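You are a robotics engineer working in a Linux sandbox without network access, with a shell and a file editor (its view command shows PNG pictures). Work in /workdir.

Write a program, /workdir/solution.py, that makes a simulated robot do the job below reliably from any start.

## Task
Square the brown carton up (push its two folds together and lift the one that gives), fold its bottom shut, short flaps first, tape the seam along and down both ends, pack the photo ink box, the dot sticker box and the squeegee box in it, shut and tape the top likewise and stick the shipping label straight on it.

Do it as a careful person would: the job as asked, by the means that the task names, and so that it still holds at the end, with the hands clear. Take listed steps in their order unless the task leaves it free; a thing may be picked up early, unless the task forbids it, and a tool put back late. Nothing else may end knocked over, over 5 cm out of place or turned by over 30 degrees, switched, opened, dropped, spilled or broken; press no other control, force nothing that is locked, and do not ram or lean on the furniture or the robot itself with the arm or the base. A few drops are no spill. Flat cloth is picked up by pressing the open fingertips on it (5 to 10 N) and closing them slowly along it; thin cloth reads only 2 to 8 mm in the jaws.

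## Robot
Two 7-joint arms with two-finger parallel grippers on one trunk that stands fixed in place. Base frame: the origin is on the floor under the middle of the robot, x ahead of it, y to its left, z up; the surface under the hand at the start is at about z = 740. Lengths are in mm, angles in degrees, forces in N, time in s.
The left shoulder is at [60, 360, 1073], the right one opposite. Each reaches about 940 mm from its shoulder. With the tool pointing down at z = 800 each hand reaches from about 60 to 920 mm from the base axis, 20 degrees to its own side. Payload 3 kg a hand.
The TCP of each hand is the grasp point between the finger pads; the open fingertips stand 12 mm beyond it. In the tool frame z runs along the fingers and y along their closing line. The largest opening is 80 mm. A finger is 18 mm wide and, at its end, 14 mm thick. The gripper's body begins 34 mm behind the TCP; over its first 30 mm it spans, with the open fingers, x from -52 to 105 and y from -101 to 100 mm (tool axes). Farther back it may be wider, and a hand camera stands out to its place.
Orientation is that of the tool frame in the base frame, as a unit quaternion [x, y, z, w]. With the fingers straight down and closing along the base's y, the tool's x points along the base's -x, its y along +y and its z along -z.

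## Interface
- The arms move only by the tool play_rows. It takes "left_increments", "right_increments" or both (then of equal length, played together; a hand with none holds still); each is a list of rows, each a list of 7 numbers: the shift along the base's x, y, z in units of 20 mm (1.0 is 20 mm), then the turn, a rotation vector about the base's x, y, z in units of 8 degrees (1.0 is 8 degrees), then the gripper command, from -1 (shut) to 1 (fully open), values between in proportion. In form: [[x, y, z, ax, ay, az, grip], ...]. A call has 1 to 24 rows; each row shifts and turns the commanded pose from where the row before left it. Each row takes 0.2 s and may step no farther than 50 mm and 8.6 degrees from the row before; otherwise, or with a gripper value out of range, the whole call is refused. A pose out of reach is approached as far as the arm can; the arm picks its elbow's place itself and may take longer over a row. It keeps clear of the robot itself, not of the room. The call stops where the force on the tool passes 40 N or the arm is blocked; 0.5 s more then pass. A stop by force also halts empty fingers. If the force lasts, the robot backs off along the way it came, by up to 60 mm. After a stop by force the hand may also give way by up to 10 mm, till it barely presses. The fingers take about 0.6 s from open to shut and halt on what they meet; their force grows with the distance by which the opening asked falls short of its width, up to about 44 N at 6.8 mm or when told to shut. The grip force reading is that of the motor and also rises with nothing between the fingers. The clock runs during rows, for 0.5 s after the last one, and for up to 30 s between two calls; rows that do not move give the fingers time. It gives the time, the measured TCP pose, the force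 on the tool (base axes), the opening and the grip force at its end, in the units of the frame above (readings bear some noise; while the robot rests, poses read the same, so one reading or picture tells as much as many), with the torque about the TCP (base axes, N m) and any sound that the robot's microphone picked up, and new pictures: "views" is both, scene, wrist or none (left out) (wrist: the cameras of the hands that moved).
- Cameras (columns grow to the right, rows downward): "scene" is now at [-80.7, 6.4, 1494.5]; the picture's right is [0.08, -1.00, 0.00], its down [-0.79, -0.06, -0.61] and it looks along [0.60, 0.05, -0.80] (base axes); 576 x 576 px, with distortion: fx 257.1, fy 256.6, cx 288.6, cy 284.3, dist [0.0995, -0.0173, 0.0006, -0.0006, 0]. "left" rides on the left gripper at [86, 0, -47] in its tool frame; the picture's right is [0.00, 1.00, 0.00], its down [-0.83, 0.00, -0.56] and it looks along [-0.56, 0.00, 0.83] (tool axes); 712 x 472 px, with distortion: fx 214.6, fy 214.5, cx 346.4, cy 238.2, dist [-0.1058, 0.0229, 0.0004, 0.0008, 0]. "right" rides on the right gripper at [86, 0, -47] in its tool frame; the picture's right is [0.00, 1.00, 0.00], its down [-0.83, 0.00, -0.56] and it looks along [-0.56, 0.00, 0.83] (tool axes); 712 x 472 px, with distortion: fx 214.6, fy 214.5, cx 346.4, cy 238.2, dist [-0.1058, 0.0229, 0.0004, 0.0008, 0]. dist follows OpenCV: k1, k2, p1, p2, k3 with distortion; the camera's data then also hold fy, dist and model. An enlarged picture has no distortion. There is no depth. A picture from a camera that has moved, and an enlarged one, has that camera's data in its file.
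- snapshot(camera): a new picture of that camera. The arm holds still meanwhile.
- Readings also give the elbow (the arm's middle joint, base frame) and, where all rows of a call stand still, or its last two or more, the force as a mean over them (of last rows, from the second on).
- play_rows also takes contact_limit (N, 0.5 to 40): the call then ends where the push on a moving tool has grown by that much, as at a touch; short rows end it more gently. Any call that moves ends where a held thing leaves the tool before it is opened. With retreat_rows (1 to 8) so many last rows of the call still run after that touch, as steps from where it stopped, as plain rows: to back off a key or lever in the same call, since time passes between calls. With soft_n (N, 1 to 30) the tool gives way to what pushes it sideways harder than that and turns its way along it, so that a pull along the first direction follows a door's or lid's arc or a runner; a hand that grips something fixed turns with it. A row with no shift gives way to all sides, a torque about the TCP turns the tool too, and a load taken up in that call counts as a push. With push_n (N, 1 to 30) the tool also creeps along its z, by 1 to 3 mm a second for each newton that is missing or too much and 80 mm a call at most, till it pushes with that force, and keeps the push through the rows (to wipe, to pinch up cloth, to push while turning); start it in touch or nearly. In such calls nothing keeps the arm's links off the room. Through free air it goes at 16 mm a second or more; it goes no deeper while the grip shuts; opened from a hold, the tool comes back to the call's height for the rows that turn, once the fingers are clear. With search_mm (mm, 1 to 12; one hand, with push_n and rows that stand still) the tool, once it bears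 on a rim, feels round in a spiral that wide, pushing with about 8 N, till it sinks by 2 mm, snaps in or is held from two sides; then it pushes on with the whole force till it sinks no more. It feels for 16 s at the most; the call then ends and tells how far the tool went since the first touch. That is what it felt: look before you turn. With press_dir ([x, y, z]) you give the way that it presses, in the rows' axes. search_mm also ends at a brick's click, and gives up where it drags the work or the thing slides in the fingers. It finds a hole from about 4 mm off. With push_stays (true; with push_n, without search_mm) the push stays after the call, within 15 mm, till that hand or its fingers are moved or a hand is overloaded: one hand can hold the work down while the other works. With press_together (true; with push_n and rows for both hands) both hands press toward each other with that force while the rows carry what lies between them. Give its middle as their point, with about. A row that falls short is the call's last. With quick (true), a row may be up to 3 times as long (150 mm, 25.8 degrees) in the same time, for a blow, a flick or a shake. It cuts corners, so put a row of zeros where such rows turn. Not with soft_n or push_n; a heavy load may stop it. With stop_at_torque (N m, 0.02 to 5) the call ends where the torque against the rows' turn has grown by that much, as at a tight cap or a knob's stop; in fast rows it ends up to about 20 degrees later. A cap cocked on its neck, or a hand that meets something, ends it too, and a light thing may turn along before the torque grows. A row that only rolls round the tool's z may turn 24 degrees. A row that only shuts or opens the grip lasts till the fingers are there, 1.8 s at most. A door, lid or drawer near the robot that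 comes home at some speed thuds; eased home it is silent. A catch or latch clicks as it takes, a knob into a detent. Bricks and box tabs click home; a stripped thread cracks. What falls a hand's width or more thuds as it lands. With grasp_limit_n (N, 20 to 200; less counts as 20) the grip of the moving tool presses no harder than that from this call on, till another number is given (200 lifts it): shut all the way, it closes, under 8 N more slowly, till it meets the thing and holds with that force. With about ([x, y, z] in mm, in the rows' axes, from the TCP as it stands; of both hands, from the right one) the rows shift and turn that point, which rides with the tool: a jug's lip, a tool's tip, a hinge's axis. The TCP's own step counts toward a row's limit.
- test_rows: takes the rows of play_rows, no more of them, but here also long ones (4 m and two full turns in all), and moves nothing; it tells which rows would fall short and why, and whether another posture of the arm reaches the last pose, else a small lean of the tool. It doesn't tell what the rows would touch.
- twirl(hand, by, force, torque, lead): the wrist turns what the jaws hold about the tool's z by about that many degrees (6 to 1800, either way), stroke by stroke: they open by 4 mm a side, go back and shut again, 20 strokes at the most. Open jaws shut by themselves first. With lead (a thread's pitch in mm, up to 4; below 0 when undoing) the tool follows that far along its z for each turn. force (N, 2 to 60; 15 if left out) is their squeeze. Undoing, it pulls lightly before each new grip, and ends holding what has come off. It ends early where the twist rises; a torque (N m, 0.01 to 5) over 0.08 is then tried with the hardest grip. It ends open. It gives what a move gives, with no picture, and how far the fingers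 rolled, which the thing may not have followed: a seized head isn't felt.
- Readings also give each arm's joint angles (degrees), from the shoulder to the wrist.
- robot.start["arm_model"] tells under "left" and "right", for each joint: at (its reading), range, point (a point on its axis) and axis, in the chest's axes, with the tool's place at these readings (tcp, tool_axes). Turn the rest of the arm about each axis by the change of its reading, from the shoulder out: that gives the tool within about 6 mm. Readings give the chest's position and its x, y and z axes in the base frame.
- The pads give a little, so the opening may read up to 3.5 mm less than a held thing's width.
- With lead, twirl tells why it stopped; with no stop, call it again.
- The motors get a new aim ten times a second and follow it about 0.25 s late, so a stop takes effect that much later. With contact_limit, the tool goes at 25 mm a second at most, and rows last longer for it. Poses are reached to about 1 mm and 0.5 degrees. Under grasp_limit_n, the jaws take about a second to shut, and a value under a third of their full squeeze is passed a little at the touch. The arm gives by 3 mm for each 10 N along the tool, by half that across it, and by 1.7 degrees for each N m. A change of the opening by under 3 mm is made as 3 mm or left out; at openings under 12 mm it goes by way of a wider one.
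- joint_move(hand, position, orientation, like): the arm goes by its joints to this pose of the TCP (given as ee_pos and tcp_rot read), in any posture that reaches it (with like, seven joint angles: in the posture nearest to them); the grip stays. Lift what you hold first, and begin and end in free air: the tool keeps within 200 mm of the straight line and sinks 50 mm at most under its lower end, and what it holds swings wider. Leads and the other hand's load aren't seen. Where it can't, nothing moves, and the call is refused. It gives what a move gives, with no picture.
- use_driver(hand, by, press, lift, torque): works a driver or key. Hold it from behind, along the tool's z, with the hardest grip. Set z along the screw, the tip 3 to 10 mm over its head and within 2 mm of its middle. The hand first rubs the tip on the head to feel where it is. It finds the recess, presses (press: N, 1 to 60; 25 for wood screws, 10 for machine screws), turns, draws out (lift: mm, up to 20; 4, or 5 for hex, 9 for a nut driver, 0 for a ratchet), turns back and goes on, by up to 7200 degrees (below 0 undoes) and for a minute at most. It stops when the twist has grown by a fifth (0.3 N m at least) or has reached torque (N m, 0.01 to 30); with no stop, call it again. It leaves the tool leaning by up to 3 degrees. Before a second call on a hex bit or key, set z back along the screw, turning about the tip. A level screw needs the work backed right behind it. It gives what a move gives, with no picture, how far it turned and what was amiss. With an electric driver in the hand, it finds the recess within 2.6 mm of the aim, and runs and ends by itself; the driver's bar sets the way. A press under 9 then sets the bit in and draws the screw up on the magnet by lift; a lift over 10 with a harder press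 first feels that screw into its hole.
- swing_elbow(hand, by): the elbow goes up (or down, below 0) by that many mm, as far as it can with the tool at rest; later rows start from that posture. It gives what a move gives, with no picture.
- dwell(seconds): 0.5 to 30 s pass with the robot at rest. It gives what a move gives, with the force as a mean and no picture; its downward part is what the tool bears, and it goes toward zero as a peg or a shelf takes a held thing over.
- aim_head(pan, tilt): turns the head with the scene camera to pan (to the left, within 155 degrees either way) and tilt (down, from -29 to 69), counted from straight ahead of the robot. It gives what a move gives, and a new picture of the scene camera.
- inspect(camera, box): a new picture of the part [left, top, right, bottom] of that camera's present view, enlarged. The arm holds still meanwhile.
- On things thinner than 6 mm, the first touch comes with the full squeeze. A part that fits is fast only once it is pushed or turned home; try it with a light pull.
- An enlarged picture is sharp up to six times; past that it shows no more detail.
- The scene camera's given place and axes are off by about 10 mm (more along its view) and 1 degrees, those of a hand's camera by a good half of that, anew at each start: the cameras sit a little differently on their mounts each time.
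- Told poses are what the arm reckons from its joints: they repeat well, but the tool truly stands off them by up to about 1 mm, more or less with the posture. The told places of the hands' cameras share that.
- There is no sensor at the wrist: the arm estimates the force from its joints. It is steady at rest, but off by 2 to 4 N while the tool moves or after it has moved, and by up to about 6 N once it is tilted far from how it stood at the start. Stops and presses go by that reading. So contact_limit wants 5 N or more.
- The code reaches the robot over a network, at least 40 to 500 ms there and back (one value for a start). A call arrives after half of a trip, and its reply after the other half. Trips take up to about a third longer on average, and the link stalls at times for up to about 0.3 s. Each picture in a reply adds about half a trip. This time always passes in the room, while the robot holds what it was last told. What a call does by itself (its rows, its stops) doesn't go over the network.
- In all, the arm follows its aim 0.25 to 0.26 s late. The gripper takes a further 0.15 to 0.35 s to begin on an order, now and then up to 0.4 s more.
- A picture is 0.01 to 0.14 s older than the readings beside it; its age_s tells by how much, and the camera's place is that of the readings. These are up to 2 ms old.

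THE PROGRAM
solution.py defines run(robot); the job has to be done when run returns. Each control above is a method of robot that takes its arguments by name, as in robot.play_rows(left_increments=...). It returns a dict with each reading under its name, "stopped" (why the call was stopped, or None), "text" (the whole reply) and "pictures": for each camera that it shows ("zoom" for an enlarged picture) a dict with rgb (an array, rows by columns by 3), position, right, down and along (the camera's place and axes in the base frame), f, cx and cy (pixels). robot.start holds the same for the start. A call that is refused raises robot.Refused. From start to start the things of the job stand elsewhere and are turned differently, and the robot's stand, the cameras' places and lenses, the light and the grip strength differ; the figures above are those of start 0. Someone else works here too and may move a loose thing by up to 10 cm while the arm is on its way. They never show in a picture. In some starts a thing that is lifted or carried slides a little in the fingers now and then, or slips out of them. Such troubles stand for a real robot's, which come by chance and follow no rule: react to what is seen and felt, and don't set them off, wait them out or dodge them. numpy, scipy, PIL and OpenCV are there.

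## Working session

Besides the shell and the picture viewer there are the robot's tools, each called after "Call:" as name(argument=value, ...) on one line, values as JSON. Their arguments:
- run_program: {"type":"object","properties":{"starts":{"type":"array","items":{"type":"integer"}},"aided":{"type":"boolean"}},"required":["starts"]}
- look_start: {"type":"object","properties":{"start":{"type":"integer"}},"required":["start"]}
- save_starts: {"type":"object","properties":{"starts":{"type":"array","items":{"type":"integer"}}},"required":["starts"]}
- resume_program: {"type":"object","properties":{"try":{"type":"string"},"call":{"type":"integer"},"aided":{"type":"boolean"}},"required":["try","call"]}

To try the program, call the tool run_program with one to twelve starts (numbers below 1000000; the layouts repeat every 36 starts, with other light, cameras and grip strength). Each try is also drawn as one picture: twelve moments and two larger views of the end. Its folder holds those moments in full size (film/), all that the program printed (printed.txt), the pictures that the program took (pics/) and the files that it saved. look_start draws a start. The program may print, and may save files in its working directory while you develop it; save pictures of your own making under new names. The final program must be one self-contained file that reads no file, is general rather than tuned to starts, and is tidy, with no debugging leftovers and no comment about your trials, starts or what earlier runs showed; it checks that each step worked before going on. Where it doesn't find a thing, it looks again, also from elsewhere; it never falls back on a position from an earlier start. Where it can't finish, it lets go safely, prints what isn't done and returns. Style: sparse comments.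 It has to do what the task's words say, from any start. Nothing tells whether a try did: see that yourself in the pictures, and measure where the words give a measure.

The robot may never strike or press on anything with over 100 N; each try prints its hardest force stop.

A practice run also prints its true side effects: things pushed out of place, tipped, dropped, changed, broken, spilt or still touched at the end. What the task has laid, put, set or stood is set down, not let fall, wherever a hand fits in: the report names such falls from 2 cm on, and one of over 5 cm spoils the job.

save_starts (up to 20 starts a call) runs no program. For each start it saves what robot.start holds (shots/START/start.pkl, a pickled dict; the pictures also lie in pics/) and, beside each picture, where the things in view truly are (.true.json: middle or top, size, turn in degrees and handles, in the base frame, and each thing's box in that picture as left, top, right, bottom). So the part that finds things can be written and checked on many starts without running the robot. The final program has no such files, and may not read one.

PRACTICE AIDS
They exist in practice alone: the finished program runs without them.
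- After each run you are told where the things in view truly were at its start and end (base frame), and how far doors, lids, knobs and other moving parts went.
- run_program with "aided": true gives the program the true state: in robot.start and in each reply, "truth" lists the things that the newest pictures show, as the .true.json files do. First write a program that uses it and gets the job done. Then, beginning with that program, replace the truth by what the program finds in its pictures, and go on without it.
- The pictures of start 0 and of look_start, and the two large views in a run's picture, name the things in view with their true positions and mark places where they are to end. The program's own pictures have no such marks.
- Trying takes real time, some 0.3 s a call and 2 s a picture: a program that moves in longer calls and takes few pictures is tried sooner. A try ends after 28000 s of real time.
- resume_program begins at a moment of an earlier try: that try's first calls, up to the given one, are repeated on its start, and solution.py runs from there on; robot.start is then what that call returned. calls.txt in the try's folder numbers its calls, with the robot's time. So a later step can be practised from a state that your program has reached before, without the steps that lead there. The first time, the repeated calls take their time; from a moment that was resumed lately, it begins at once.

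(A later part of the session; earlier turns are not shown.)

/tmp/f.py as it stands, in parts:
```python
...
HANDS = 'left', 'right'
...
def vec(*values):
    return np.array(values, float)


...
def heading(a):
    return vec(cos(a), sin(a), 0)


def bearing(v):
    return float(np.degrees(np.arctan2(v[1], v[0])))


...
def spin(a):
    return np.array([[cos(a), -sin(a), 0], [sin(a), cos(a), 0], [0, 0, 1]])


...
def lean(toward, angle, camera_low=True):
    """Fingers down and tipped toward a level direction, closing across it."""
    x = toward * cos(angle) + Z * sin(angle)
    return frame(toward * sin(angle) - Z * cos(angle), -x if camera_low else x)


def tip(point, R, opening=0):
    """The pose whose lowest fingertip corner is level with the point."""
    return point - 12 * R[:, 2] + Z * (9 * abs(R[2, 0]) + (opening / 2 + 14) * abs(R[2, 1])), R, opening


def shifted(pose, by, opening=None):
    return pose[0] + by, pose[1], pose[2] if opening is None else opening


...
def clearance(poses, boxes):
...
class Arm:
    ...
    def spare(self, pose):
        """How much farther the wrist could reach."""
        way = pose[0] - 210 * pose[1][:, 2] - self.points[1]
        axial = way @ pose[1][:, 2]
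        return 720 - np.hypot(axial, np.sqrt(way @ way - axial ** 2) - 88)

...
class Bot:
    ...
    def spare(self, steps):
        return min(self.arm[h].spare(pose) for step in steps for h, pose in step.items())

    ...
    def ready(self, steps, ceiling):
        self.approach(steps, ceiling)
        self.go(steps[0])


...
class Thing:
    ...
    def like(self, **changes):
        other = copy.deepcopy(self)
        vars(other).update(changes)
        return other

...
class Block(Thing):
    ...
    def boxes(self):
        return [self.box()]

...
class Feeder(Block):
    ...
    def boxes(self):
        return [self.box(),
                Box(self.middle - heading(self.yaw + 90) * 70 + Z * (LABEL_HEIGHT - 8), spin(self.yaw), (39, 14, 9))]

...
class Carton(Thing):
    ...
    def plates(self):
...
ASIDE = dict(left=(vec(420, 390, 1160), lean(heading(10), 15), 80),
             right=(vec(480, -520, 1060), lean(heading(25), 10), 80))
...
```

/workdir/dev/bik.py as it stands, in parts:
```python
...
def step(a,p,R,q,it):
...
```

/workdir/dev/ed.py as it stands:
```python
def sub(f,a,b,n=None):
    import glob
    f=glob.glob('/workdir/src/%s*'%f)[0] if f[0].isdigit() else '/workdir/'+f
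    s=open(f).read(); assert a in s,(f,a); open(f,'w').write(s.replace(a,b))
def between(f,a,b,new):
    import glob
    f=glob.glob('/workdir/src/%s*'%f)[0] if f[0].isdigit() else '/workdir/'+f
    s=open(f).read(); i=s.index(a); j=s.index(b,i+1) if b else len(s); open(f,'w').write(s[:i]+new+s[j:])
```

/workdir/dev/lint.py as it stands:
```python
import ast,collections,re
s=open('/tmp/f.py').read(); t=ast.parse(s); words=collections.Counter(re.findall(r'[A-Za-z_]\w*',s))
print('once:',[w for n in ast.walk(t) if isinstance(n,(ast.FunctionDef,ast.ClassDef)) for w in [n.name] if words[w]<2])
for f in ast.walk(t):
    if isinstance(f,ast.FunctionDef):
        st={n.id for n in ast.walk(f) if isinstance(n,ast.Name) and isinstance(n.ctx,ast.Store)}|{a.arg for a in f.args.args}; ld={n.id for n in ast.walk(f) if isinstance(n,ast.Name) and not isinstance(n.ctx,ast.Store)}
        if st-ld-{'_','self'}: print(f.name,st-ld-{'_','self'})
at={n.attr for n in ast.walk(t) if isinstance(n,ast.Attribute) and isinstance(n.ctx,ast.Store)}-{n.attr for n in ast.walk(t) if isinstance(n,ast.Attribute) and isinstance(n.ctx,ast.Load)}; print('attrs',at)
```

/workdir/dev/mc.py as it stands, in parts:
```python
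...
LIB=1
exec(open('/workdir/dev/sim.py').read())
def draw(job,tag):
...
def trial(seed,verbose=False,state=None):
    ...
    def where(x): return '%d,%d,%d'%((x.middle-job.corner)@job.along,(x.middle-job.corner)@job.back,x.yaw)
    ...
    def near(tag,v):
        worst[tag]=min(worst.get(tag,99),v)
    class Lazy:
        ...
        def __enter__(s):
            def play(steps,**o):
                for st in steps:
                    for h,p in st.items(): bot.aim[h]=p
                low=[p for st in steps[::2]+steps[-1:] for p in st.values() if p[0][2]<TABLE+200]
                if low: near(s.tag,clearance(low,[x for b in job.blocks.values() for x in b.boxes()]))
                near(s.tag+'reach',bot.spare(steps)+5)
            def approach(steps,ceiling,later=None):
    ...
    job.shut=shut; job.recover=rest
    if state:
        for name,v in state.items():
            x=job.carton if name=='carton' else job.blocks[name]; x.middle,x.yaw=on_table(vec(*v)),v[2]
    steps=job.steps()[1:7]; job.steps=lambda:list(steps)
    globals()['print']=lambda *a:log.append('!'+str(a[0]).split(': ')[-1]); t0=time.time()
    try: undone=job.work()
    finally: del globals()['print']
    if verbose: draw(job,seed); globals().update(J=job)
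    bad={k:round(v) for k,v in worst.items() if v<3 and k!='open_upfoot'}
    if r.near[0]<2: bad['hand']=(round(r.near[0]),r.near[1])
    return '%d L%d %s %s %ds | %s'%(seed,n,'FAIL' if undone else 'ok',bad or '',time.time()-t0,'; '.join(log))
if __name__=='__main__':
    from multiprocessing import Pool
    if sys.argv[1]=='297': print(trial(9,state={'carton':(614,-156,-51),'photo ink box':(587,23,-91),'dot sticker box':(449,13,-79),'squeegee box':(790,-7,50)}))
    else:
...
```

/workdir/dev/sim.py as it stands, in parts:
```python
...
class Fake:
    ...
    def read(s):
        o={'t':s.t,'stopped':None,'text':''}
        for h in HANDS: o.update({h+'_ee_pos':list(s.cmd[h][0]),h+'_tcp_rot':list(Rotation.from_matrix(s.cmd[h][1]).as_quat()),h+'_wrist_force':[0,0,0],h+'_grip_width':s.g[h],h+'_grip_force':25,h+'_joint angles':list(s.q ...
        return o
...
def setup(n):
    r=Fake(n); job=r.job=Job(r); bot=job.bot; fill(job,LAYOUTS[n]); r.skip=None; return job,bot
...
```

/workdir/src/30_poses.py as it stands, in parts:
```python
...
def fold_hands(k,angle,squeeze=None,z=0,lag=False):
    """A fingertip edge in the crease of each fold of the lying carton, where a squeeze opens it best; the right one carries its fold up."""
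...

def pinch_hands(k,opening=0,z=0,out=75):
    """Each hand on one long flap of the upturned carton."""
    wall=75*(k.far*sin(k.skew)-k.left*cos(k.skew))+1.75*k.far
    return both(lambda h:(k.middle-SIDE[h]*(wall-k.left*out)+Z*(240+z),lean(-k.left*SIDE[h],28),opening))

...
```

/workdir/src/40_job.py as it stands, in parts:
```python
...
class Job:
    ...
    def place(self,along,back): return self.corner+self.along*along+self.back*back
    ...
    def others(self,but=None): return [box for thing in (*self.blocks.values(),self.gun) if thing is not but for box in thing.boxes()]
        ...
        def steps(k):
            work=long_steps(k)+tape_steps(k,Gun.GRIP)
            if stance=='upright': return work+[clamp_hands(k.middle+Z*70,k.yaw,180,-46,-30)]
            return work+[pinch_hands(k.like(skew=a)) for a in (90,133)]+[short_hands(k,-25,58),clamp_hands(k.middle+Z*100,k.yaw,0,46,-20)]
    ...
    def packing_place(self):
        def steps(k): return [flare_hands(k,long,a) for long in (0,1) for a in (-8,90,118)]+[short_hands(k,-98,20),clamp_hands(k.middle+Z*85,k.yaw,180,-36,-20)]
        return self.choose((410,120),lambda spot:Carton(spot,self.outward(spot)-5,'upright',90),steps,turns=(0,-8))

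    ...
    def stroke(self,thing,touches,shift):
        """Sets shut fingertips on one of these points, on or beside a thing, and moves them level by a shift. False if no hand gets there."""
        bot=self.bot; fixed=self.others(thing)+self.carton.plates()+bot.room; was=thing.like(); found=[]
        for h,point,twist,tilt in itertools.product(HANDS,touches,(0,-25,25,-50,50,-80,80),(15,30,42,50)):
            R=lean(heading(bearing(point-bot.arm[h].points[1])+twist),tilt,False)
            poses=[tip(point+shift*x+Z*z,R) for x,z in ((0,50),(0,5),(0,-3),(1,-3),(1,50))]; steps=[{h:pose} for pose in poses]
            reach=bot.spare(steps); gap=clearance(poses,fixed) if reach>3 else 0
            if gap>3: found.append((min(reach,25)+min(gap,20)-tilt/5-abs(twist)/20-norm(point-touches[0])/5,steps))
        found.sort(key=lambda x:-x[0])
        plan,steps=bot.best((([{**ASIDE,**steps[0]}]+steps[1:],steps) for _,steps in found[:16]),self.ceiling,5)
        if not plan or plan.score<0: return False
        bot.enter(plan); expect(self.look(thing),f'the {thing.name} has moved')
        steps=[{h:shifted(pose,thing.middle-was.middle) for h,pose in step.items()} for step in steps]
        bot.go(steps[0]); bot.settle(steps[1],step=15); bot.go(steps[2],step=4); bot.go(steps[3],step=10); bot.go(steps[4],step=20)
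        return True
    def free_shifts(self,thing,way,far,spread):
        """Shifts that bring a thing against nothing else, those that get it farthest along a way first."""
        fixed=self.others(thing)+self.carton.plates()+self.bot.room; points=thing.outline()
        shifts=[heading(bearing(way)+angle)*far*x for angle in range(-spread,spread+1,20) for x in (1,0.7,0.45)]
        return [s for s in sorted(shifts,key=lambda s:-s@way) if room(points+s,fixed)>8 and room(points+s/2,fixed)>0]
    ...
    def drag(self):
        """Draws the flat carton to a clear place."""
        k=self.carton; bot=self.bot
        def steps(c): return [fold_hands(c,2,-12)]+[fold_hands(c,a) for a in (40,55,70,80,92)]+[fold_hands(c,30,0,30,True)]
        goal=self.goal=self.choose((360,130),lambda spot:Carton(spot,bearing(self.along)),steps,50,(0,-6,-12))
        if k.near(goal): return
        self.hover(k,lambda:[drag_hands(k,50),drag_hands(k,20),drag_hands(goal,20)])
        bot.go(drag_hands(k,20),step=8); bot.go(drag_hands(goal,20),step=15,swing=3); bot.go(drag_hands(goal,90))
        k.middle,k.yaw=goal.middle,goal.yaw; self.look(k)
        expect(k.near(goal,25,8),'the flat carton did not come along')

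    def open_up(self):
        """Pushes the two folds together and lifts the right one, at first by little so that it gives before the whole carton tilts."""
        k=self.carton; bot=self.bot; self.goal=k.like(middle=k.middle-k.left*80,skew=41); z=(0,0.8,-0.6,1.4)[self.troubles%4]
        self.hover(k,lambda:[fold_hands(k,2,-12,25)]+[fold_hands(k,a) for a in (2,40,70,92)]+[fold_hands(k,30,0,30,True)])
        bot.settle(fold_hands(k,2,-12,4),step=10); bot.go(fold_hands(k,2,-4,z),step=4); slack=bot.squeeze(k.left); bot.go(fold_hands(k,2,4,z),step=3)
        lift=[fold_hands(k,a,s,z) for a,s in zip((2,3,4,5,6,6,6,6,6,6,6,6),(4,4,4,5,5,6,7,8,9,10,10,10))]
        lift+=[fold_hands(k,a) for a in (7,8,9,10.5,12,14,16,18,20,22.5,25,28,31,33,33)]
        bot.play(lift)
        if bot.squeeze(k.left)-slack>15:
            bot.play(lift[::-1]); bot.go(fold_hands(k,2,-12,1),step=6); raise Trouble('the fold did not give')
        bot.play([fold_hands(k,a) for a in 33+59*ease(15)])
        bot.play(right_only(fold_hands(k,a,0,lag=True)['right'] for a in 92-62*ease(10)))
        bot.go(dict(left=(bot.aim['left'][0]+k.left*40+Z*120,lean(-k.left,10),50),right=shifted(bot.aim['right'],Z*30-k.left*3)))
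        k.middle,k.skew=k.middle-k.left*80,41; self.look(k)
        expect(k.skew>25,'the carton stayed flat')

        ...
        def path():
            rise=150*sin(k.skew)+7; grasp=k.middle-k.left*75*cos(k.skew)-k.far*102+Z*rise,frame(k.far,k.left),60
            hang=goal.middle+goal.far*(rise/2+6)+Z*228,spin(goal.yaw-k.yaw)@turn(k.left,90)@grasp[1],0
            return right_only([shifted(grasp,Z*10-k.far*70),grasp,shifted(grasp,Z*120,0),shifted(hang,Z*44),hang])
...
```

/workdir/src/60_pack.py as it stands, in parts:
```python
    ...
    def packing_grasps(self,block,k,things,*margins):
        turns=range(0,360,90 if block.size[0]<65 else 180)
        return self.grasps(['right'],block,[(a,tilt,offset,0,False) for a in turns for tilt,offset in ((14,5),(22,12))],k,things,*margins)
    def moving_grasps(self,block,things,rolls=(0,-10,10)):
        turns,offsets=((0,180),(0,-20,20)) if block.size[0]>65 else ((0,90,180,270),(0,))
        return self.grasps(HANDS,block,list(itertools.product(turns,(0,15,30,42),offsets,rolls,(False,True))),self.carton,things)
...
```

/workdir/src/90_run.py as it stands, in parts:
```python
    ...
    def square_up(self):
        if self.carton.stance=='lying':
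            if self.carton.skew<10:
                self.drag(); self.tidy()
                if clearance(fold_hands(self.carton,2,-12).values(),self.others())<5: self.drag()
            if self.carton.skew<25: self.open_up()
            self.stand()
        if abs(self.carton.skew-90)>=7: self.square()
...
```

```bash
cd /workdir; cat src/35_sight.py
```

```text
# --- Sight ---
# Against the table: log(red/green) and log(blue/green) at two ends of a line, the distance from it, and a range of log brightness.
COLOURS=dict(table=((0,0.005),(0.005,-0.02),0.06,(-1.6,0.5)),card=((0.25,-0.2),(0.35,-0.3),0.07,(-2.3,0.7)),
             tape=((0.44,-0.45),(0.6,-0.9),0.09,(-2.3,0.5)),orange=((0.55,-0.33),(0.76,-0.85),0.09,(-2,0.5)),
             red=((0.75,-0.02),(1.2,-0.1),0.22,(-2,0.5)),teal=((-0.13,0.08),(-0.9,0.12),0.08,(-2,0.7)),
             purple=((0.24,0.3),(0.55,0.8),0.12,(-2,0.5)),white=((0.1,0.08),(0.16,0.03),0.07,(0.1,2)),
             dark=((0.04,0.17),(0.11,0.08),0.07,(-3,-0.7)))
MOUNT_SPREAD=dict(scene=vec(10,10,15,1,1,1),left=vec(6,6,8,0.6,0.6,0.6),right=vec(6,6,8,0.6,0.6,0.6))

def tones(rgb):
    logs=np.log(cv2.GaussianBlur(rgb.astype(np.float32),(0,0),0.7)+4)
    return np.dstack([logs[...,0]-logs[...,1],logs[...,2]-logs[...,1],logs.mean(2)])

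def table_tone(picture):
    """The tone of the green table top, the least red of the large surfaces, which gives a camera's colour cast."""
    rgb=cv2.blur(picture['rgb'],(5,5)); x=tones(rgb)[::3,::3][rgb[::3,::3].max(2)<235]; x=x[(x[:,0]>-0.4)&(x[:,1]<0.1)&(x[:,2]>4.1)]
    tone=np.median(x[np.argsort(x[:,0])[:len(x)//30]],0)
    for _ in range(5): tone=np.median(x[norm(x[:,:2]-tone[:2])<0.04],0)
    return tone

class View:
    """An undistorted picture. The mount is the camera's shift and turn from its told place; bulk is balls that hide things."""
    def __init__(self,camera,picture,mount,tone,bulk):
        self.camera,self.mount=camera,mount; self.f,self.centre=picture['f'],vec(picture['cx'],picture['cy'])
        self.position,self.axes=vec(*picture['position']),np.column_stack([picture[k] for k in ('right','down','along')])
        self.rgb=picture['rgb'].astype(np.float32); self.size=np.array(self.rgb.shape[1::-1]); self.maps={}
        if 'dist' in picture:
            lens=[np.array([[self.f,0,picture['cx']],[0,fy,picture['cy']],[0,0,1]]) for fy in (picture['fy'],self.f)]
            self.rgb=cv2.undistort(self.rgb,lens[0],np.array(picture['dist']),None,lens[1])
        self.tones=tones(self.rgb)-tone; light=self.tones[::3,::3,2][norm(self.tones[::3,::3,:2])<0.04]
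        if len(light)>1000: self.tones[...,2]-=np.percentile(light,60)
        self.tones[(self.rgb.max(2)>250)&(self.rgb.min(2)>200),:2]=COLOURS['white'][0]
        self.open=np.ones(self.size[::-1],np.float32)
        for pixel,depth,radius in zip(*self.project(bulk[:,:3]),bulk[:,3]):
            if depth>radius+8: cv2.circle(self.open,pixel.astype(int).tolist(),int(self.f*radius/depth)+1,0,-1)
    def project(self,points,mount=None):
        mount=self.mount if mount is None else mount
        local=(points-self.position)@(self.axes@Rotation.from_rotvec(mount[3:],degrees=True).as_matrix())-mount[:3]
        return self.centre+self.f*local[...,:2]/np.maximum(local[...,2:],1),local[...,2]
    def ground(self,pixels):
        """The points of the table's plane that these pixels show."""
        axes=self.axes@Rotation.from_rotvec(self.mount[3:],degrees=True).as_matrix(); origin=self.position+axes@self.mount[:3]
        rays=np.c_[(pixels-self.centre)/self.f,np.ones(len(pixels))]@axes.T
        return origin+rays*(TABLE-origin[2])/np.minimum(rays[:,2:],-0.01)
    def colour(self,name):
        if name not in self.maps:
            a,b,radius,(low,high)=COLOURS[name]; x=self.tones[...,:2]-np.float32(a); line=np.float32(b)-np.float32(a); light=self.tones[...,2]
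            x-=np.clip(x@line/(line@line),0,1)[...,None]*line
            self.maps[name]=np.clip(1.5-np.hypot(x[...,0],x[...,1])/radius,0,1)*(light>low)*(light<high)*self.open
        return self.maps[name]
    def at(self,image,pixels):
        return cv2.remap(image,pixels.reshape(len(pixels),-1,2).astype(np.float32),None,cv2.INTER_LINEAR)
    def hulls(self,parts):
        """For each part before the camera: its colour, and the numbers (-1 where it is cut off) and pixels of the corners on its outline."""
        first=0
        for colour,corners in parts:
            depths=self.project(corners)[1]-20; front,behind=np.flatnonzero(depths>0),np.flatnonzero(depths<=0)
            if len(front):
                cuts=[corners[i]+(corners[j]-corners[i])*depths[i]/(depths[i]-depths[j]) for i in front for j in behind]
                pixels=self.project(np.vstack([corners[front]]+cuts))[0]; hull=cv2.convexHull(pixels.astype(np.float32),returnPoints=False)[:,0]
                if len(hull)>2: yield colour,np.r_[first+front,np.full(len(cuts),-1)][hull],pixels[hull]
            first+=len(corners)
    def cover(self,hulls):
        mask=np.zeros(self.size[::-1],np.uint8)
        for _,_,pixels in hulls: cv2.fillConvexPoly(mask,np.round(pixels*8).astype(np.int32),1,shift=3)
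        return mask
    def edges(self,parts,reach):
        """Seeks the edges of the parts within reach of their outline.

        Each row holds two corners, the share between them, the outward normal, the edge's offset in mm,
        how clear it is, mm to the pixel, and whether the picture belies the outline there."""
        hulls=list(self.hulls(parts)); corners=np.vstack([c for _,c in parts]); found=[np.zeros((0,9))]
        for colour in sorted({hull[0] for hull in hulls}):
            rows,walls=[],[]
            for _,numbers,pixels in (hull for hull in hulls if hull[0]==colour):
                sides=np.roll(pixels,-1,0)-pixels; normals=sides[:,::-1]*(1,-1)/norm(sides)[:,None]; walls.append((normals,(normals*pixels).sum(1)))
                for i,j,side,normal in zip(numbers,np.roll(numbers,-1),sides,normals):
                    n=int(min(norm(side),norm(corners[i]-corners[j]))/5+0.5)*(min(i,j)>=0); rows+=[(i,j,(k+0.5)/n,*normal) for k in range(n)]
            if not rows: continue
            rows=np.array(rows); pixels,depths=self.project(between(corners,rows)); scale=depths/self.f
            across=pixels[:,None]+rows[:,None,3:]*(np.maximum(3,2.5/scale)[:,None]*(-1,1,0.07))[...,None]
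            covered=np.any([(across@normals.T<levels).all(2) for normals,levels in walls],0)
            keep=(covered==(True,False,False)).all(1)&(self.at(self.open,across)>0.99).all(1)
            if not keep.any(): continue
            rows,pixels,scale,across=rows[keep],pixels[keep],scale[keep],across[keep]
            span=np.clip(reach/scale,2,45); offsets=np.arange(-int(span.max())-4,int(span.max())+5)
            line=pixels[:,None]+rows[:,None,3:]*offsets[:,None]; own=self.at(self.colour(colour),line); beyond=self.at(self.colour('table'),line)
            if colour in PAINT.values(): own=np.maximum(own,0.6*self.at(self.colour('white'),line))
            if colour in ('white','red'): beyond=self.at(self.open,line)-own
            rgb=self.at(self.rgb,line); slope=norm(rgb[:,2:]-rgb[:,:-2])[:,2:-2]; offsets=offsets[3:-3]
            clear=(own[:,:-6]+own[:,1:-5])*(beyond[:,5:-1]+beyond[:,6:])/4
            merit=(clear*np.sqrt(slope)*np.maximum(0,1-(offsets/(span[:,None]+1))**2)**0.5)[:,1:-1]; best=merit.argmax(1)+1; n=np.arange(len(rows))
            a,b,c=(slope[n,best+k] for k in (-1,0,1)); offset=offsets[best]+np.clip((c-a)/(2*np.maximum(2*b-a-c,0.1*b+1e-6)),-1,1)
            belied=(self.at(self.colour('table'),np.stack([across[:,0],2*across[:,0]-pixels],1))>0.6).all(1)
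            found.append(np.column_stack([rows,offset*scale,clear[n,best]*(clear[n,best]>0.25)*(merit.max(1)>0),scale,belied]))
        return np.vstack(found)

def between(corners,rows):
    a,b=(corners[...,rows[:,k].astype(int),:] for k in (0,1))
    return a+(b-a)*rows[:,2:3]

class Match:
    """How many outline points agree with the pictures, how many are belied, and how unsure the place and turn stay."""
    def __init__(self,thing,points,agree,belied,unsure):
        self.thing,self.agree,self.belied=thing,agree,belied
        self.value=agree-2*belied; self.wrong=belied>6+0.15*agree
        self.sure=not self.wrong and agree>=max(20,points/5) and unsure[:3].max()<1.5

def fit(things,views,reaches,mounts=()):
    """Shifts the things, and these mounts, till outlines lie on edges."""
    spreads=[thing.SPREAD for thing in things]+[MOUNT_SPREAD[camera] for camera in mounts]
    ends=np.cumsum([len(s) for s in spreads]); slots=[slice(end-len(s),end) for end,s in zip(ends,spreads)]; spread=np.concatenate(spreads)
    total=np.r_[np.zeros(ends[len(things)-1]),np.ravel([mounts[camera] for camera in mounts])]/spread
    for reach in reaches:
        slopes,edges=[],[]
        for thing,slot in zip(things,slots):
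            parts=thing.parts(); shapes=[parts]
            for by in np.diag(thing.SPREAD)/100: other=thing.like(); other.vary(by); shapes.append(other.parts())
            shapes=np.array([np.vstack([c for _,c in shape]) for shape in shapes])
            for view in views:
                rows=view.edges(parts,reach); points=between(shapes,rows); pixels=view.project(points)[0]; J=np.zeros((len(rows),len(spread),2))
                J[:,slot]=(pixels[1:]-pixels[0]).transpose(1,0,2)
                for camera,place in zip(mounts,slots[len(things):]):
                    if camera==view.camera: J[:,place]=np.stack([view.project(points[0],view.mount+by)[0]-pixels[0] for by in np.diag(spread[place])/100],1)
                slopes.append(100*(J*rows[:,None,3:5]).sum(2)*rows[:,7:8]); edges.append(rows)
        J=np.vstack(slopes); offset,clear,scale,belied=np.vstack(edges)[:,5:].T; noise=np.hypot(0.8,0.8*scale); change=0*total
        for width in (reach,reach/2,reach/4,reach/4):
            weight=clear/noise**2/(1+((offset-J@change)/np.maximum(width,noise))**2)**2
            hessian=J.T@(J*weight[:,None])+np.eye(len(spread)); change=np.linalg.solve(hessian,J.T@(weight*offset)-total)
        total+=change
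        for thing,slot in zip(things,slots): thing.vary((change*spread)[slot])
        for camera,slot in zip(mounts,slots[len(things):]): mounts[camera]+=(change*spread)[slot]
    agree=(clear>0)&(abs(offset-J@change)<1.5*noise)
    return Match(things[0],len(agree),agree.sum(),(belied*~agree).sum(),np.sqrt(np.diag(np.linalg.inv(hessian)))*spread)

def scan(thing,views,places,yaws):
    """Copies of the thing at those places and turns that cover most of its colours and least of the table, best first."""
    parts=thing.like(middle=thing.middle*Z,yaw=0).parts(); random=np.random.default_rng(0)
    core=shell((-15,-15,0),(15,15,1),20)+Z*(parts[0][1][:,2].mean()-TABLE)
    signs=sum(view.at(view.colour(colour),view.project(places[:,None]+core)[0]).sum(1) for view in views for colour in {c for c,_ in parts})
    places=places[np.argsort(-signs)[:min(max((signs>0).sum(),1),700)]]; scores=np.zeros((len(yaws),len(places)))
    for colour in {colour for colour,_ in parts}:
        group=[corners for c,corners in parts if c==colour]; points=[]
        for corners in group:
            n=36//len(group)+2; points.append(0.1*corners.mean(0)+0.9*between(corners,np.c_[random.integers(len(corners),size=(n,2)),random.random(n)]))
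        for view in views:
            merit=view.colour(colour)-view.colour('table')
            for score,yaw in zip(scores,yaws): score+=view.at(merit,view.project(places[:,None]*(1,1,0)+np.vstack(points)@spin(yaw).T)[0]).mean(1)
    found=[]
    for i in np.argsort(-scores,None)[:300]:
        other=thing.like(middle=places[i%len(places)],yaw=yaws[i//len(places)])
        if len(found)<4 and not any(norm(other.middle-x.middle)<20 and abs(wrap(other.yaw-x.yaw,thing.PERIOD))<25 for x in found): found.append(other)
    return found

def flap_angles(carton,views):
    """The angles at which the flaps cover most card and least else; those known so far, where nothing clearly speaks against them."""
    found=carton.flaps.copy()
    for i in range(2*(found[2:].max()>45),4):
        n=1+i*len(carton.plates())//4; angles=np.r_[found[i],-70:91:10]; scores=np.zeros(len(angles))
        shapes=[carton.like(flaps=np.where(np.arange(4)==i,angle,found)).parts() for angle in angles]
        for view in views:
            merit=(view.colour('card')+0.3*view.colour('tape')-view.colour('table')-0.3*view.open)*(1-view.cover(view.hulls(shapes[0][:n]+shapes[0][n+1:])))
            scores+=[(view.project(shape[n][1].mean(0))[1]/view.f)**2*merit[view.cover(view.hulls(shape[n:n+1]))>0].sum() for shape in shapes]
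        found[i]=angles[(scores-5*abs(angles-angles[0])-500*(angles!=angles[0])).argmax()]
    return found

def refine(thing,views,reach):
    match=fit([thing.like()],views,(reach,reach/2,reach/4,3))
    if isinstance(thing,Carton) and thing.stance!='lying' and match.agree>20:
        flaps=flap_angles(match.thing,views)
        if any(flaps!=match.thing.flaps):
            other=fit([match.thing.like(flaps=flaps)],views,(8,4,3))
            if other.value>match.value+15: return other
    return match

def search(thing,views,places,yaws): return max((refine(other,views,16) for other in scan(thing,views,places,yaws)),key=lambda match:match.value)

def locate(thing,views):
    """The best match at the thing's last place or, if that is in doubt, round it."""
    match=refine(thing,views,12)
    if match.sure and match.belied<=3+match.agree/25: return match
    places=thing.middle+np.array([(x,y,0) for x in range(-120,121,10) for y in range(-120,121,10)])
    other=search(thing,views,places,thing.yaw+np.arange(-36,37,9))
    return other if other.sure and other.value>match.value else match

def table_corner(view):
    """The table's nearest corner and the direction of the edge that runs from it to the right."""
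    green=cv2.morphologyEx((view.colour('table')>0.5).astype(np.uint8),cv2.MORPH_OPEN,np.ones((3,3)))
    _,patches,sizes,_=cv2.connectedComponentsWithStats(green); green*=sizes[patches,cv2.CC_STAT_AREA]>green.sum()/50
    points=view.ground(np.argwhere(green)[:,::-1]); expect(len(points)>500,'the table is not in view')
    points=points[norm(points-points[norm(points).argmin()])<620]
    yaw=wrap(cv2.minAreaRect(points[:,:2].astype(np.float32))[2]+45,90)-45
    return on_table(spin(yaw)@(np.percentile(points@spin(yaw),0.3,0)-(0,10,0))),yaw

def shares(views,points,normal,test):
    """For each view that sees most of these points of a surface, the share of them whose tone passes the test."""
    for view in views:
        pixels,depths=view.project(points); seen=(view.at(view.open,pixels)[:,0]>0.99)&(depths>50)
        if seen.mean()>0.6 and unit(view.position-points.mean(0))@normal>0.25: yield test(view.at(view.tones,pixels)[seen,0]).mean()

def area_within(view,colour,corners):
    """Square mm of a colour that show within an outline."""
    return (view.colour(colour)*view.cover(view.hulls([(colour,corners)]))).sum()*(view.project(corners.mean(0))[1]/view.f)**2

class Eye:
    """Takes pictures, and knows each camera's colour cast and how it sits on its mount."""
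    def __init__(self,bot):
        self.bot=bot; self.mounts={camera:np.zeros(6) for camera in MOUNT_SPREAD}; self.tones={}
        self.head=self.view('scene',bot.last['pictures']['scene'])
    def view(self,camera,picture):
        bot=self.bot
        if camera not in self.tones: self.tones[camera]=table_tone(picture)
        arms=[np.c_[bot.balls(h)[:15],Arm.RADII[:15]] for h in HANDS]; hands=[np.pad(hand_points(bot.pose(h)),((0,0),(0,1)),constant_values=8) for h in HANDS]
        return View(camera,picture,self.mounts[camera],self.tones[camera],np.vstack(arms+hands))
    def snapshot(self,camera): return self.view(camera,self.bot.robot.snapshot(camera=camera)['pictures'][camera])
    def zoom(self,point,half):
        pixel,depth=self.head.project(point); half=np.clip(half*self.head.f/max(depth,1),30,200); pixel=np.clip(pixel,half,self.head.size-half)
        return self.view('scene',self.bot.robot.inspect(camera='scene',box=np.r_[pixel-half,pixel+half].astype(int).tolist())['pictures']['zoom'])
    def views(self,thing,margin=110):
        corners=np.vstack([c for _,c in thing.parts()]); low,high=corners.min(0),corners.max(0)
        return [self.zoom((low+high)/2,norm(high-low)/2+margin)]+[self.snapshot(h) for h in HANDS]
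    def calibrate(self,cartons,views):
        """Fits the mounts on the flat carton, from the best of these guesses at its place."""
        results=[]
        for carton in cartons:
            for mount in self.mounts.values(): mount[:]=0
            results.append((fit([carton],views,(40,30,20,10,5),self.mounts),copy.deepcopy(self.mounts)))
        match,mounts=max(results,key=lambda result:result[0].value)
        for camera,mount in mounts.items(): self.mounts[camera][:]=mount
        return match
```

```bash
cd /workdir; export OMP_NUM_THREADS=1 OPENBLAS_NUM_THREADS=1; python3 - <<'E'
import sys; sys.path.insert(0,'/workdir/dev')
from ed import *
sub('dev/mc.py',"""                near(s.tag+'reach'""","""                if verbose:
                    for i,st in enumerate(steps):
                        for h,p in st.items():
                            for b in job.blocks.values():
                                if clearance([p],b.boxes())<2: sys.stdout.write('%s %s %d/%d %s %s %.0f L%d\\n'%(s.tag,h,i,len(steps),b.name,where(b),clearance([p],b.boxes()),[q.lineno for q in traceback.extract_stack() if q.name==s.tag][-1:][0] if s.tag!='tape' else 0))
                near(s.tag+'reach'""")
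E
cat > /tmp/t.py <<'E'
import sys; seed=int(sys.argv[1]); sys.argv=['x']
__name__='m'
exec(open('/workdir/dev/mc.py').read())
pr=Fake.play_rows
def play_rows(s,**kw):
    a=s.near; x=pr(s,**kw)
    if s.near<a and s.near[0]<3: sys.stdout.write('near %s %s %s\n'%(s.near,rr(s.cmd['right'][0]),[q.name+':%d'%q.lineno for q in traceback.extract_stack()][-8:-3]))
    return x
Fake.play_rows=play_rows
print(trial(seed,True))
E
python3 /tmp/t.py 69 | cut -c1-200; python3 /tmp/t.py 57 | cut -c1-200; cat src/*.py | grep -n "" | sed -n '/def open_up/,/def stand/p' | cut -c1-90
```

```text
open_up left 7/15 dot sticker box 170,60,33 -2 L965
open_up left 8/15 dot sticker box 170,60,33 -8 L965
open_up left 9/15 dot sticker box 170,60,33 -6 L965
open_up left 10/15 dot sticker box 170,60,33 -4 L965
open_up left 11/15 dot sticker box 170,60,33 -4 L965
open_up left 12/15 dot sticker box 170,60,33 -3 L965
open_up left 13/15 dot sticker box 170,60,33 -2 L965
open_up left 14/15 dot sticker box 170,60,33 -2 L965
69 L33 ok {'open_up': -8} 43s | MOVE dot 201,151,130; !moved; pick l dot; pick r pho; pick r dot; pick r squ
near (np.float64(-11.38104221574362), 'rlab') [725, -43, 776] ['draw_out:1269', 'tow:938', 'stroking:60', 'stroke:928', 'go:228']
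57 L21 ok {'hand': (-11, 'rlab')} 41s | MOVE squ 210,433,-37; !moved; tow squ[46, -78]; pick l pho; pick r pho; pick r dot; pick r squ
955:    def open_up(self):
956:        """Pushes the two folds together and lifts the right one, at first by little s
957:        k=self.carton; bot=self.bot; self.goal=k.like(middle=k.middle-k.left*80,skew=4
958:        self.hover(k,lambda:[fold_hands(k,2,-12,25)]+[fold_hands(k,a) for a in (2,40,7
959:        bot.settle(fold_hands(k,2,-12,4),step=10); bot.go(fold_hands(k,2,-4,z),step=4)
960:        lift=[fold_hands(k,a,s,z) for a,s in zip((2,3,4,5,6,6,6,6,6,6,6,6),(4,4,4,5,5,
961:        lift+=[fold_hands(k,a) for a in (7,8,9,10.5,12,14,16,18,20,22.5,25,28,31,33,33
962:        bot.play(lift)
963:        if bot.squeeze(k.left)-slack>15:
964:            bot.play(lift[::-1]); bot.go(fold_hands(k,2,-12,1),step=6); raise Trouble(
965:        bot.play([fold_hands(k,a) for a in 33+59*ease(15)])
966:        bot.play(right_only(fold_hands(k,a,0,lag=True)['right'] for a in 92-62*ease(10
967:        bot.go(dict(left=(bot.aim['left'][0]+k.left*40+Z*120,lean(-k.left,10),50),righ
968:        k.middle,k.skew=k.middle-k.left*80,41; self.look(k)
969:        expect(k.skew>25,'the carton stayed flat')
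970:
971:    def stand(self):
```

```bash
cd /workdir; export OMP_NUM_THREADS=1 OPENBLAS_NUM_THREADS=1; python3 - <<'E'
import sys; sys.path.insert(0,'/workdir/dev')
from ed import *
sub('30','''def pinch_hands(''','''def fold_steps(k):
    """An outline of the opening of the flat carton."""
    return [fold_hands(k,2,-12)]+[fold_hands(k,a) for a in (40,55,70,80,92)]+[fold_hands(k,30,0,30,True)]

def pinch_hands(''')
sub('40',"""        def steps(c): return [fold_hands(c,2,-12)]+[fold_hands(c,a) for a in (40,55,70,80,92)]+[fold_hands(c,30,0,30,True)]
""","")
sub('40',"bearing(self.along)),steps,50,","bearing(self.along)),fold_steps,50,")
sub('40',"lambda:[fold_hands(k,2,-12,25)]+[fold_hands(k,a) for a in (2,40,70,92)]+[fold_hands(k,30,0,30,True)])","lambda:[fold_hands(k,2,-12,25)]+fold_steps(k))")
sub('90',"if clearance(fold_hands(self.carton,2,-12).values(),self.others())<5: self.drag()","if clearance([pose for step in fold_steps(self.carton) for pose in step.values()],self.others())<3: self.drag()")
sub('40',"gap=clearance(poses,fixed) if reach>3 else 0","gap=clearance(poses+[shifted(poses[2],shift*x) for x in (0.33,0.67)],fixed) if reach>3 else 0")
E
python3 /tmp/t.py 69 | cut -c1-200; python3 /tmp/t.py 57 | cut -c1-200;  python3 /tmp/t.py 45 | cut -c1-200; python3 /tmp/t.py 59 | cut -c1-200;  wc -l /tmp/mc1.txt; grep -v "ok  " /tmp/mc1.txt | cut -c1-300
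```

```text
69 L33 ok  40s | MOVE dot 201,151,130; !moved; pick l dot; pick r pho; pick r dot; pick r squ
57 L21 ok  41s | MOVE squ 210,433,-37; !moved; tow squ[46, -78]; pick l pho; pick r pho; pick r dot; pick r squ
open_up left 143/156 label feeder 110,337,-41 2 L962
open_up left 144/156 label feeder 110,337,-41 -1 L962
open_up left 145/156 label feeder 110,337,-41 -3 L962
open_up left 146/156 label feeder 110,337,-41 0 L962
45 L9 ok {'open_up': -1} 78s | tow squ[71, -55]; pick l dot; MOVE pho 62,84,-75; !moved; pick r pho; pick r dot; pick r squ
open_up left 156/174 dot sticker box 162,223,-82 1 L962
open_up left 157/174 dot sticker box 162,223,-82 -1 L962
open_up left 158/174 dot sticker box 162,223,-82 -2 L962
open_up left 159/174 dot sticker box 162,223,-82 1 L962
59 L23 ok {'open_up': -2} 46s | pick r squ; pick r pho; MOVE dot 199,212,-82; !moved; pick l dot; pick r dot; pick r squ
60 /tmp/mc1.txt
45 L9 ok {'open_up': -1} 66s | tow squ[71, -55]; pick l dot; MOVE pho 62,84,-75; !moved; pick r pho; pick r dot; pick r squ
57 L21 ok {'hand': (-11, 'rlab')} 35s | MOVE squ 210,433,-37; !moved; tow squ[46, -78]; pick l pho; pick r pho; pick r dot; pick r squ
59 L23 ok {'open_up': -2} 39s | pick r squ; pick r pho; MOVE dot 199,212,-82; !moved; pick l dot; pick r dot; pick r squ
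69 L33 ok {'open_up': -8} 39s | MOVE dot 201,151,130; !moved; pick l dot; pick r pho; pick r dot; pick r squ
81 L9 ok {'open_up': -1} 49s | MOVE squ 242,429,50; !moved; tow squ[36, -82]; pick l dot; pick l pho; pick r pho; pick r dot; pick r squ
95 L23 ok {'open_up': -2} 37s | pick r squ; MOVE pho 151,126,-64; !moved; pick l pho; pick r pho; pick r dot; pick r squ
```

```bash
cd /workdir; sleep 570; wc -l /tmp/mc1.txt /tmp/mc2.txt; cat /tmp/mc.err; grep -v "ok  " /tmp/mc1.txt | tail -n +7 | cut -c1-300
```

```text
   90 /tmp/mc1.txt
    9 /tmp/mc2.txt
   99 total
117 L9 FAIL {'open_up': -1} 249s | MOVE squ 205,392,50; !moved; pick l dot; pick l pho; pick r pho; pick r dot; !the squeegee box is hemmed in; !the squeegee box is hemmed in; !the squeegee box is hemmed in; !the squeegee box is hemmed in; !the squeegee box is hemmed in
131 L23 ok {'open_up': -2} 20s | pick r squ; MOVE pho 96,48,-64; !moved; pick r pho; pick r dot; pick r squ
```

```bash
cd /workdir; sleep 575; wc -l /tmp/mc1.txt /tmp/mc2.txt; cat /tmp/mc.err; grep -v "ok  " /tmp/mc2.txt | cut -c1-300
```

```text
   90 /tmp/mc1.txt
   42 /tmp/mc2.txt
  132 total
1002 L30 ok {'open_up': 1} 37s | pick r squ; MOVE pho 178,125,-107; !moved; pick l pho; pick r pho; pick r dot; pick r squ
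1017 L9 ok {'open_up': -1} 75s | tow squ[71, -55]; pick l dot; MOVE pho 99,94,-31; !moved; pick l pho; pick r pho; pick r dot; pick r squ
1031 L23 ok {'open_up': -2} 36s | pick r squ; pick r pho; MOVE dot 183,212,-127; !moved; pick l dot; pick r dot; pick r squ
```

```bash
cd /workdir; export OMP_NUM_THREADS=1 OPENBLAS_NUM_THREADS=1; cat > /tmp/t2.py <<'E'
import sys; sys.argv=['x']
__name__='m'
exec(open('/workdir/dev/mc.py').read())
job,bot=setup(9); bot.ready([ASIDE],job.ceiling); job.drag()
b=job.blocks['squeegee box']; b.middle=job.place(205,392); print(b.middle)
k=job.packing_place().like(flaps=vec(*[-62]*4)); draw(job,'a')
print('moving',len(job.moving_grasps(b,job.others(b))),'packing',job.packing_grasps(b,k,job.others(b)))
way=job.place(330,230)-b.middle; S=job.free_shifts(b,way,90,160); print([rr([s@job.along,s@job.back]) for s in S])
fixed=job.others(b)+job.carton.plates()+bot.room
touches=[b.middle+spin(b.yaw)@(b.size*(x/2,y/2,1)-(18*x,18*y,0)) for x,y in ((0,0),(-1,0),(1,0),(0,-1),(0,1))]
for h in HANDS:
  for point in (touches[0],touches[1],touches[3]):
    for tilt in (0,15,30,42,50):
        row=[]
        for twist in (-80,-50,-25,0,25,50,80):
            R=lean(heading(bearing(point-bot.arm[h].points[1])+twist),tilt,False); p=tip(point,R)
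            row.append('%4.0f/%3.0f'%(bot.arm[h].spare(p),clearance([p],fixed)))
        print(h[0],rr((point-b.middle)[:2]),tilt,*row)
E
python3 /tmp/t2.py | cut -c1-400
```

```text
[768.6 108.9 740. ]
moving 0 packing []
[[76, -48], [88, -19], [38, -50], [53, -34], [19, -60], [62, -13], [89, 12], [25, -32], [12, -39], [34, -22], [62, 8], [40, -9], [40, 5], [56, 29], [36, 19], [27, 30], [15, 37]]
l [0, 0] 0   50/ -4   50/ -4   50/  9   50/  9   50/  2   50/ -4   50/ -4
l [0, 0] 15   57/ -9   82/ -9   95/ -4  100/ -4   95/ -6   82/ -9   57/ -9
l [0, 0] 30   58/-16  104/-16  127/-21  134/-21  127/-21  104/-16   58/-16
l [0, 0] 42   54/-24  115/-24  142/-22  147/-35  142/-28  115/-24   54/-24
l [0, 0] 50   49/-22  119/-30  146/-23  148/-36  146/-33  119/-30   49/-30
l [-17, -21] 0   59/ -4   59/ -4   59/  9   59/  5   59/ -4   59/ -4   59/ -4
l [-17, -21] 15   66/ -9   91/ -9  104/ -4  109/ -6  104/ -9   91/ -9   66/ -9
l [-17, -21] 30   67/-16  113/-16  136/-21  143/-21  136/-21  113/-16   67/-16
l [-17, -21] 42   63/-24  124/-24  150/-35  156/-35  150/-28  124/-24   63/-21
l [-17, -21] 50   58/-30  128/-30  155/-36  156/-36  155/-30  128/-30   58/-22
l [7, -6] 0   42/ -4   42/ -4   42/  9   42/  9   42/  4   42/ -4   42/ -4
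l [7, -6] 15   49/ -9   74/ -9   87/ -4   92/ -4   87/ -5   74/ -9   49/ -9
l [7, -6] 30   50/-16   96/-16  119/-21  126/-21  119/-16   96/-16   50/-16
l [7, -6] 42   46/-23  107/-24  134/-21  139/-29  134/-23  107/-24   46/-24
l [7, -6] 50   41/-22  111/-30  139/-21  140/-35  139/-28  111/-30   41/-30
r [0, 0] 0  -47/  7  -47/  9  -47/  0  -47/ -4  -47/ -4  -47/ -4  -47/ -4
r [0, 0] 15  -40/ -4  -15/ -4   -1/ -9    3/ -9   -1/ -9  -15/ -9  -40/ -1
r [0, 0] 30  -38/-19    9/-21   32/-21   39/-16   32/-16    9/-16  -38/  5
r [0, 0] 42  -41/-20   21/-35   48/-28   54/-24   48/-24   21/-17  -41/ 10
r [0, 0] 50  -45/-23   26/-36   54/-33   57/-30   54/-30   26/-15  -45/ 15
r [-17, -21] 0  -21/  9  -21/  2  -21/ -4  -21/ -4  -21/ -4  -21/ -4  -21/ -4
r [-17, -21] 15  -14/ -4   11/ -8   24/ -9   29/ -9   24/ -9   11/ -7  -14/  2
r [-17, -21] 30  -13/-21   34/-21   57/-21   64/-16   57/-16   34/ -7  -13/  7
r [-17, -21] 42  -16/-35   46/-35   73/-26   79/-24   73/-22   46/ -8  -16/ 16
r [-17, -21] 50  -20/-36   51/-36   78/-30   81/-30   78/-22   51/ -6  -20/ 22
r [7, -6] 0  -49/  9  -49/  9  -49/  2  -49/ -4  -49/ -4  -49/ -4  -49/ -4
r [7, -6] 15  -42/ -4  -17/ -4   -4/ -6    1/ -9   -4/ -9  -17/ -9  -42/  2
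r [7, -6] 30  -41/-18    6/-21   30/-14   37/-16   30/-16    6/-13  -41/  9
r [7, -6] 42  -43/-18   18/-29   46/-21   52/-24   46/-24   18/-15  -43/ 17
r [7, -6] 50  -47/-20   23/-35   51/-28   54/-30   51/-30   23/-14  -47/ 23
```

```bash
cd /workdir; export OMP_NUM_THREADS=1 OPENBLAS_NUM_THREADS=1; python3 - <<'E'
import sys; sys.path.insert(0,'/workdir/dev')
from ed import *
sub('40','(0,-25,25,-50,50,-80,80),(15,30,42,50)','(0,-25,25,-50,50,-80,80),(0,15,30,42,50)')
sub('40','-tilt/5-abs(twist)/20','-abs(tilt-15)/5-abs(twist)/20')
E
python3 dev/mc.py 117 | cut -c1-250 | tail -1; wc -l /tmp/mc2.txt;  grep FAIL /tmp/mc2.txt | cut -c1-300; python3 dev/sim.py 4,17 22; python3 dev/final.py /tmp/f.py; python3 dev/lint.py; diff solution_084.py /tmp/f.py | grep -c '^[<>]'
```

```text
117 L9 ok {'open_up': -1} 89s | MOVE squ 205,392,50; !moved; tow squ[76, -48]; pick l dot; pick l pho; pick r pho; pick r dot; pick r squ
50 /tmp/mc2.txt
1042 L34 FAIL  46s | pick r pho; pick r dot; MOVE squ 373,346,122; !moved; pick r squ; pick r squ; !something is in the way of the box; pick r squ; !something is in the way of the box; pick r squ; pick r squ; !something is in the way of the box; pick r squ; pick r squ; !something is in the way of th
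4 [240, -59] tidy[(re:squ 14 (rake[6, -90] m21 g80 e0 rlab32 j0]
17 [205, -23] tidy[(re:dot 19 19 m19 g85 e0 llab15 j0]
2476 lines 113269 chars
once: []
scan {'score'}
attrs set()
208
```

```bash
cd /workdir; python3 dev/final.py; python3 -m py_compile solution.py; grep -n -A62 "def spots" solution.py
```

```text
2476 lines 113269 chars
2138:    def spots(self, block, k):
2139-        """Places near a box from which it can be packed into this carton, clear of the work on the carton; the roomy
2140-        ones first.
2141-        """
2142-        things = self.others(block)
2143-        feet = np.vstack([c.outline() for c in (k, self.carton, self.taping_place('upright'))])
2144-        places = sorted((self.place(along, back) for along in range(30, 531, 20) for back in range(40, 441, 20)),
2145-                        key=lambda p: norm(p - block.middle))
2146-        for angles, gap, *margins in (((90, 65, 115), 42, 10, 28), ((90, 65, 115, 40, 140), 24, 7.5, 19)):
2147-            for middle, angle in itertools.product(places, angles):
2148-                there = block.like(middle=middle, yaw=k.yaw + angle)
2149-                if (there.box().distance(feet).min() < gap or not self.bears(there)
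2150-                    or room(there.outline(), things) < gap - 12):
2151-                    continue
2152-                if self.packing_grasps(there, k, things, *margins):
2153-                    yield there
2154-
2155-    def bears(self, block):
2156-        return ((block.box().corners() - self.corner) @ np.c_[self.along, self.back]).min() > 4
2157-
2158-    def draw_out(self, block, k, in_steps):
2159-        """Draws a box to where it can be packed; in steps, also to where it can be picked up, or just toward the
2160-        middle of the table.
2161-        """
2162-        things = self.others(block)
2163-        way = self.place(330, 230) - block.middle
2164-
2165-        def frees(shift):
2166-            there = block.like(middle=block.middle + shift)
2167-            return (self.packing_grasps(there, k, things, 6, 16)
2168-                    or (in_steps and self.moving_grasps(there, things, (0,))))
2169-
2170-        shifts = [s for s in self.free_shifts(block, way, 90, 160) if self.bears(block.like(middle=block.middle + s))]
2171-        touches = [block.middle + spin(block.yaw) @ (block.size * (x / 2, y / 2, 1) - (18 * x, 18 * y, 0))
2172-                   for x, y in ((0, 0), (-1, 0), (1, 0), (0, -1), (0, 1))]
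2173-        return self.tow(block, touches,
2174-                        itertools.chain(filter(frees, shifts), (s for s in shifts if in_steps and s @ way > 0)))
2175-
2176-    def restage(self, block, k):
2177-        """Brings a box to or toward a place from which it can be packed, with either hand. False if there is no way."""
2178-        bot = self.bot
2179-        things = self.others(block)
2180-        grasps = self.moving_grasps(block, things)
2181-        spots = list(itertools.islice(self.spots(block, k), 0, 24, 4)) if grasps else []
2182-        things += self.carton.plates() + bot.room
2183-
2184-        def choices():
2185-            for (h, how, out), there, half_turn in itertools.product(grasps[:10], spots, (0, 180)):
2186-                put = shifted(block_hand(there, squared(how[0]) + half_turn, how[1], how[2], 0, how[4]), 0, 0)
2187-                steps = pick_steps(h, block, how, out)
2188-                onward = [{h: p}
2189-                          for p in (bot.raised(h, steps[-1][h], self.ceiling), bot.raised(h, put, self.ceiling), put)]
2190-                if (bot.arm[h].spare(put) > 10
2191-                    and clearance([shifted(put, Z * z, 80) for z in (0, 50, 100)], things) > 5):
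2192-                    yield [{**ASIDE, **steps[0]}] + steps[1:] + onward, (h, how, out, onward, there)
2193-
2194-        plan, choice = bot.best(itertools.islice(choices(), 24), self.ceiling)
2195-        if not plan or plan.score < 3:
2196-            return self.draw_out(block, k, spots or not grasps)
2197-        h, how, out, onward, there = choice
2198-        bot.ready([{OTHER[h]: ASIDE[OTHER[h]]}], self.ceiling)
2199-        self.pick(h, block, how, out, onward)
2200-        bot.go(onward[0])
```

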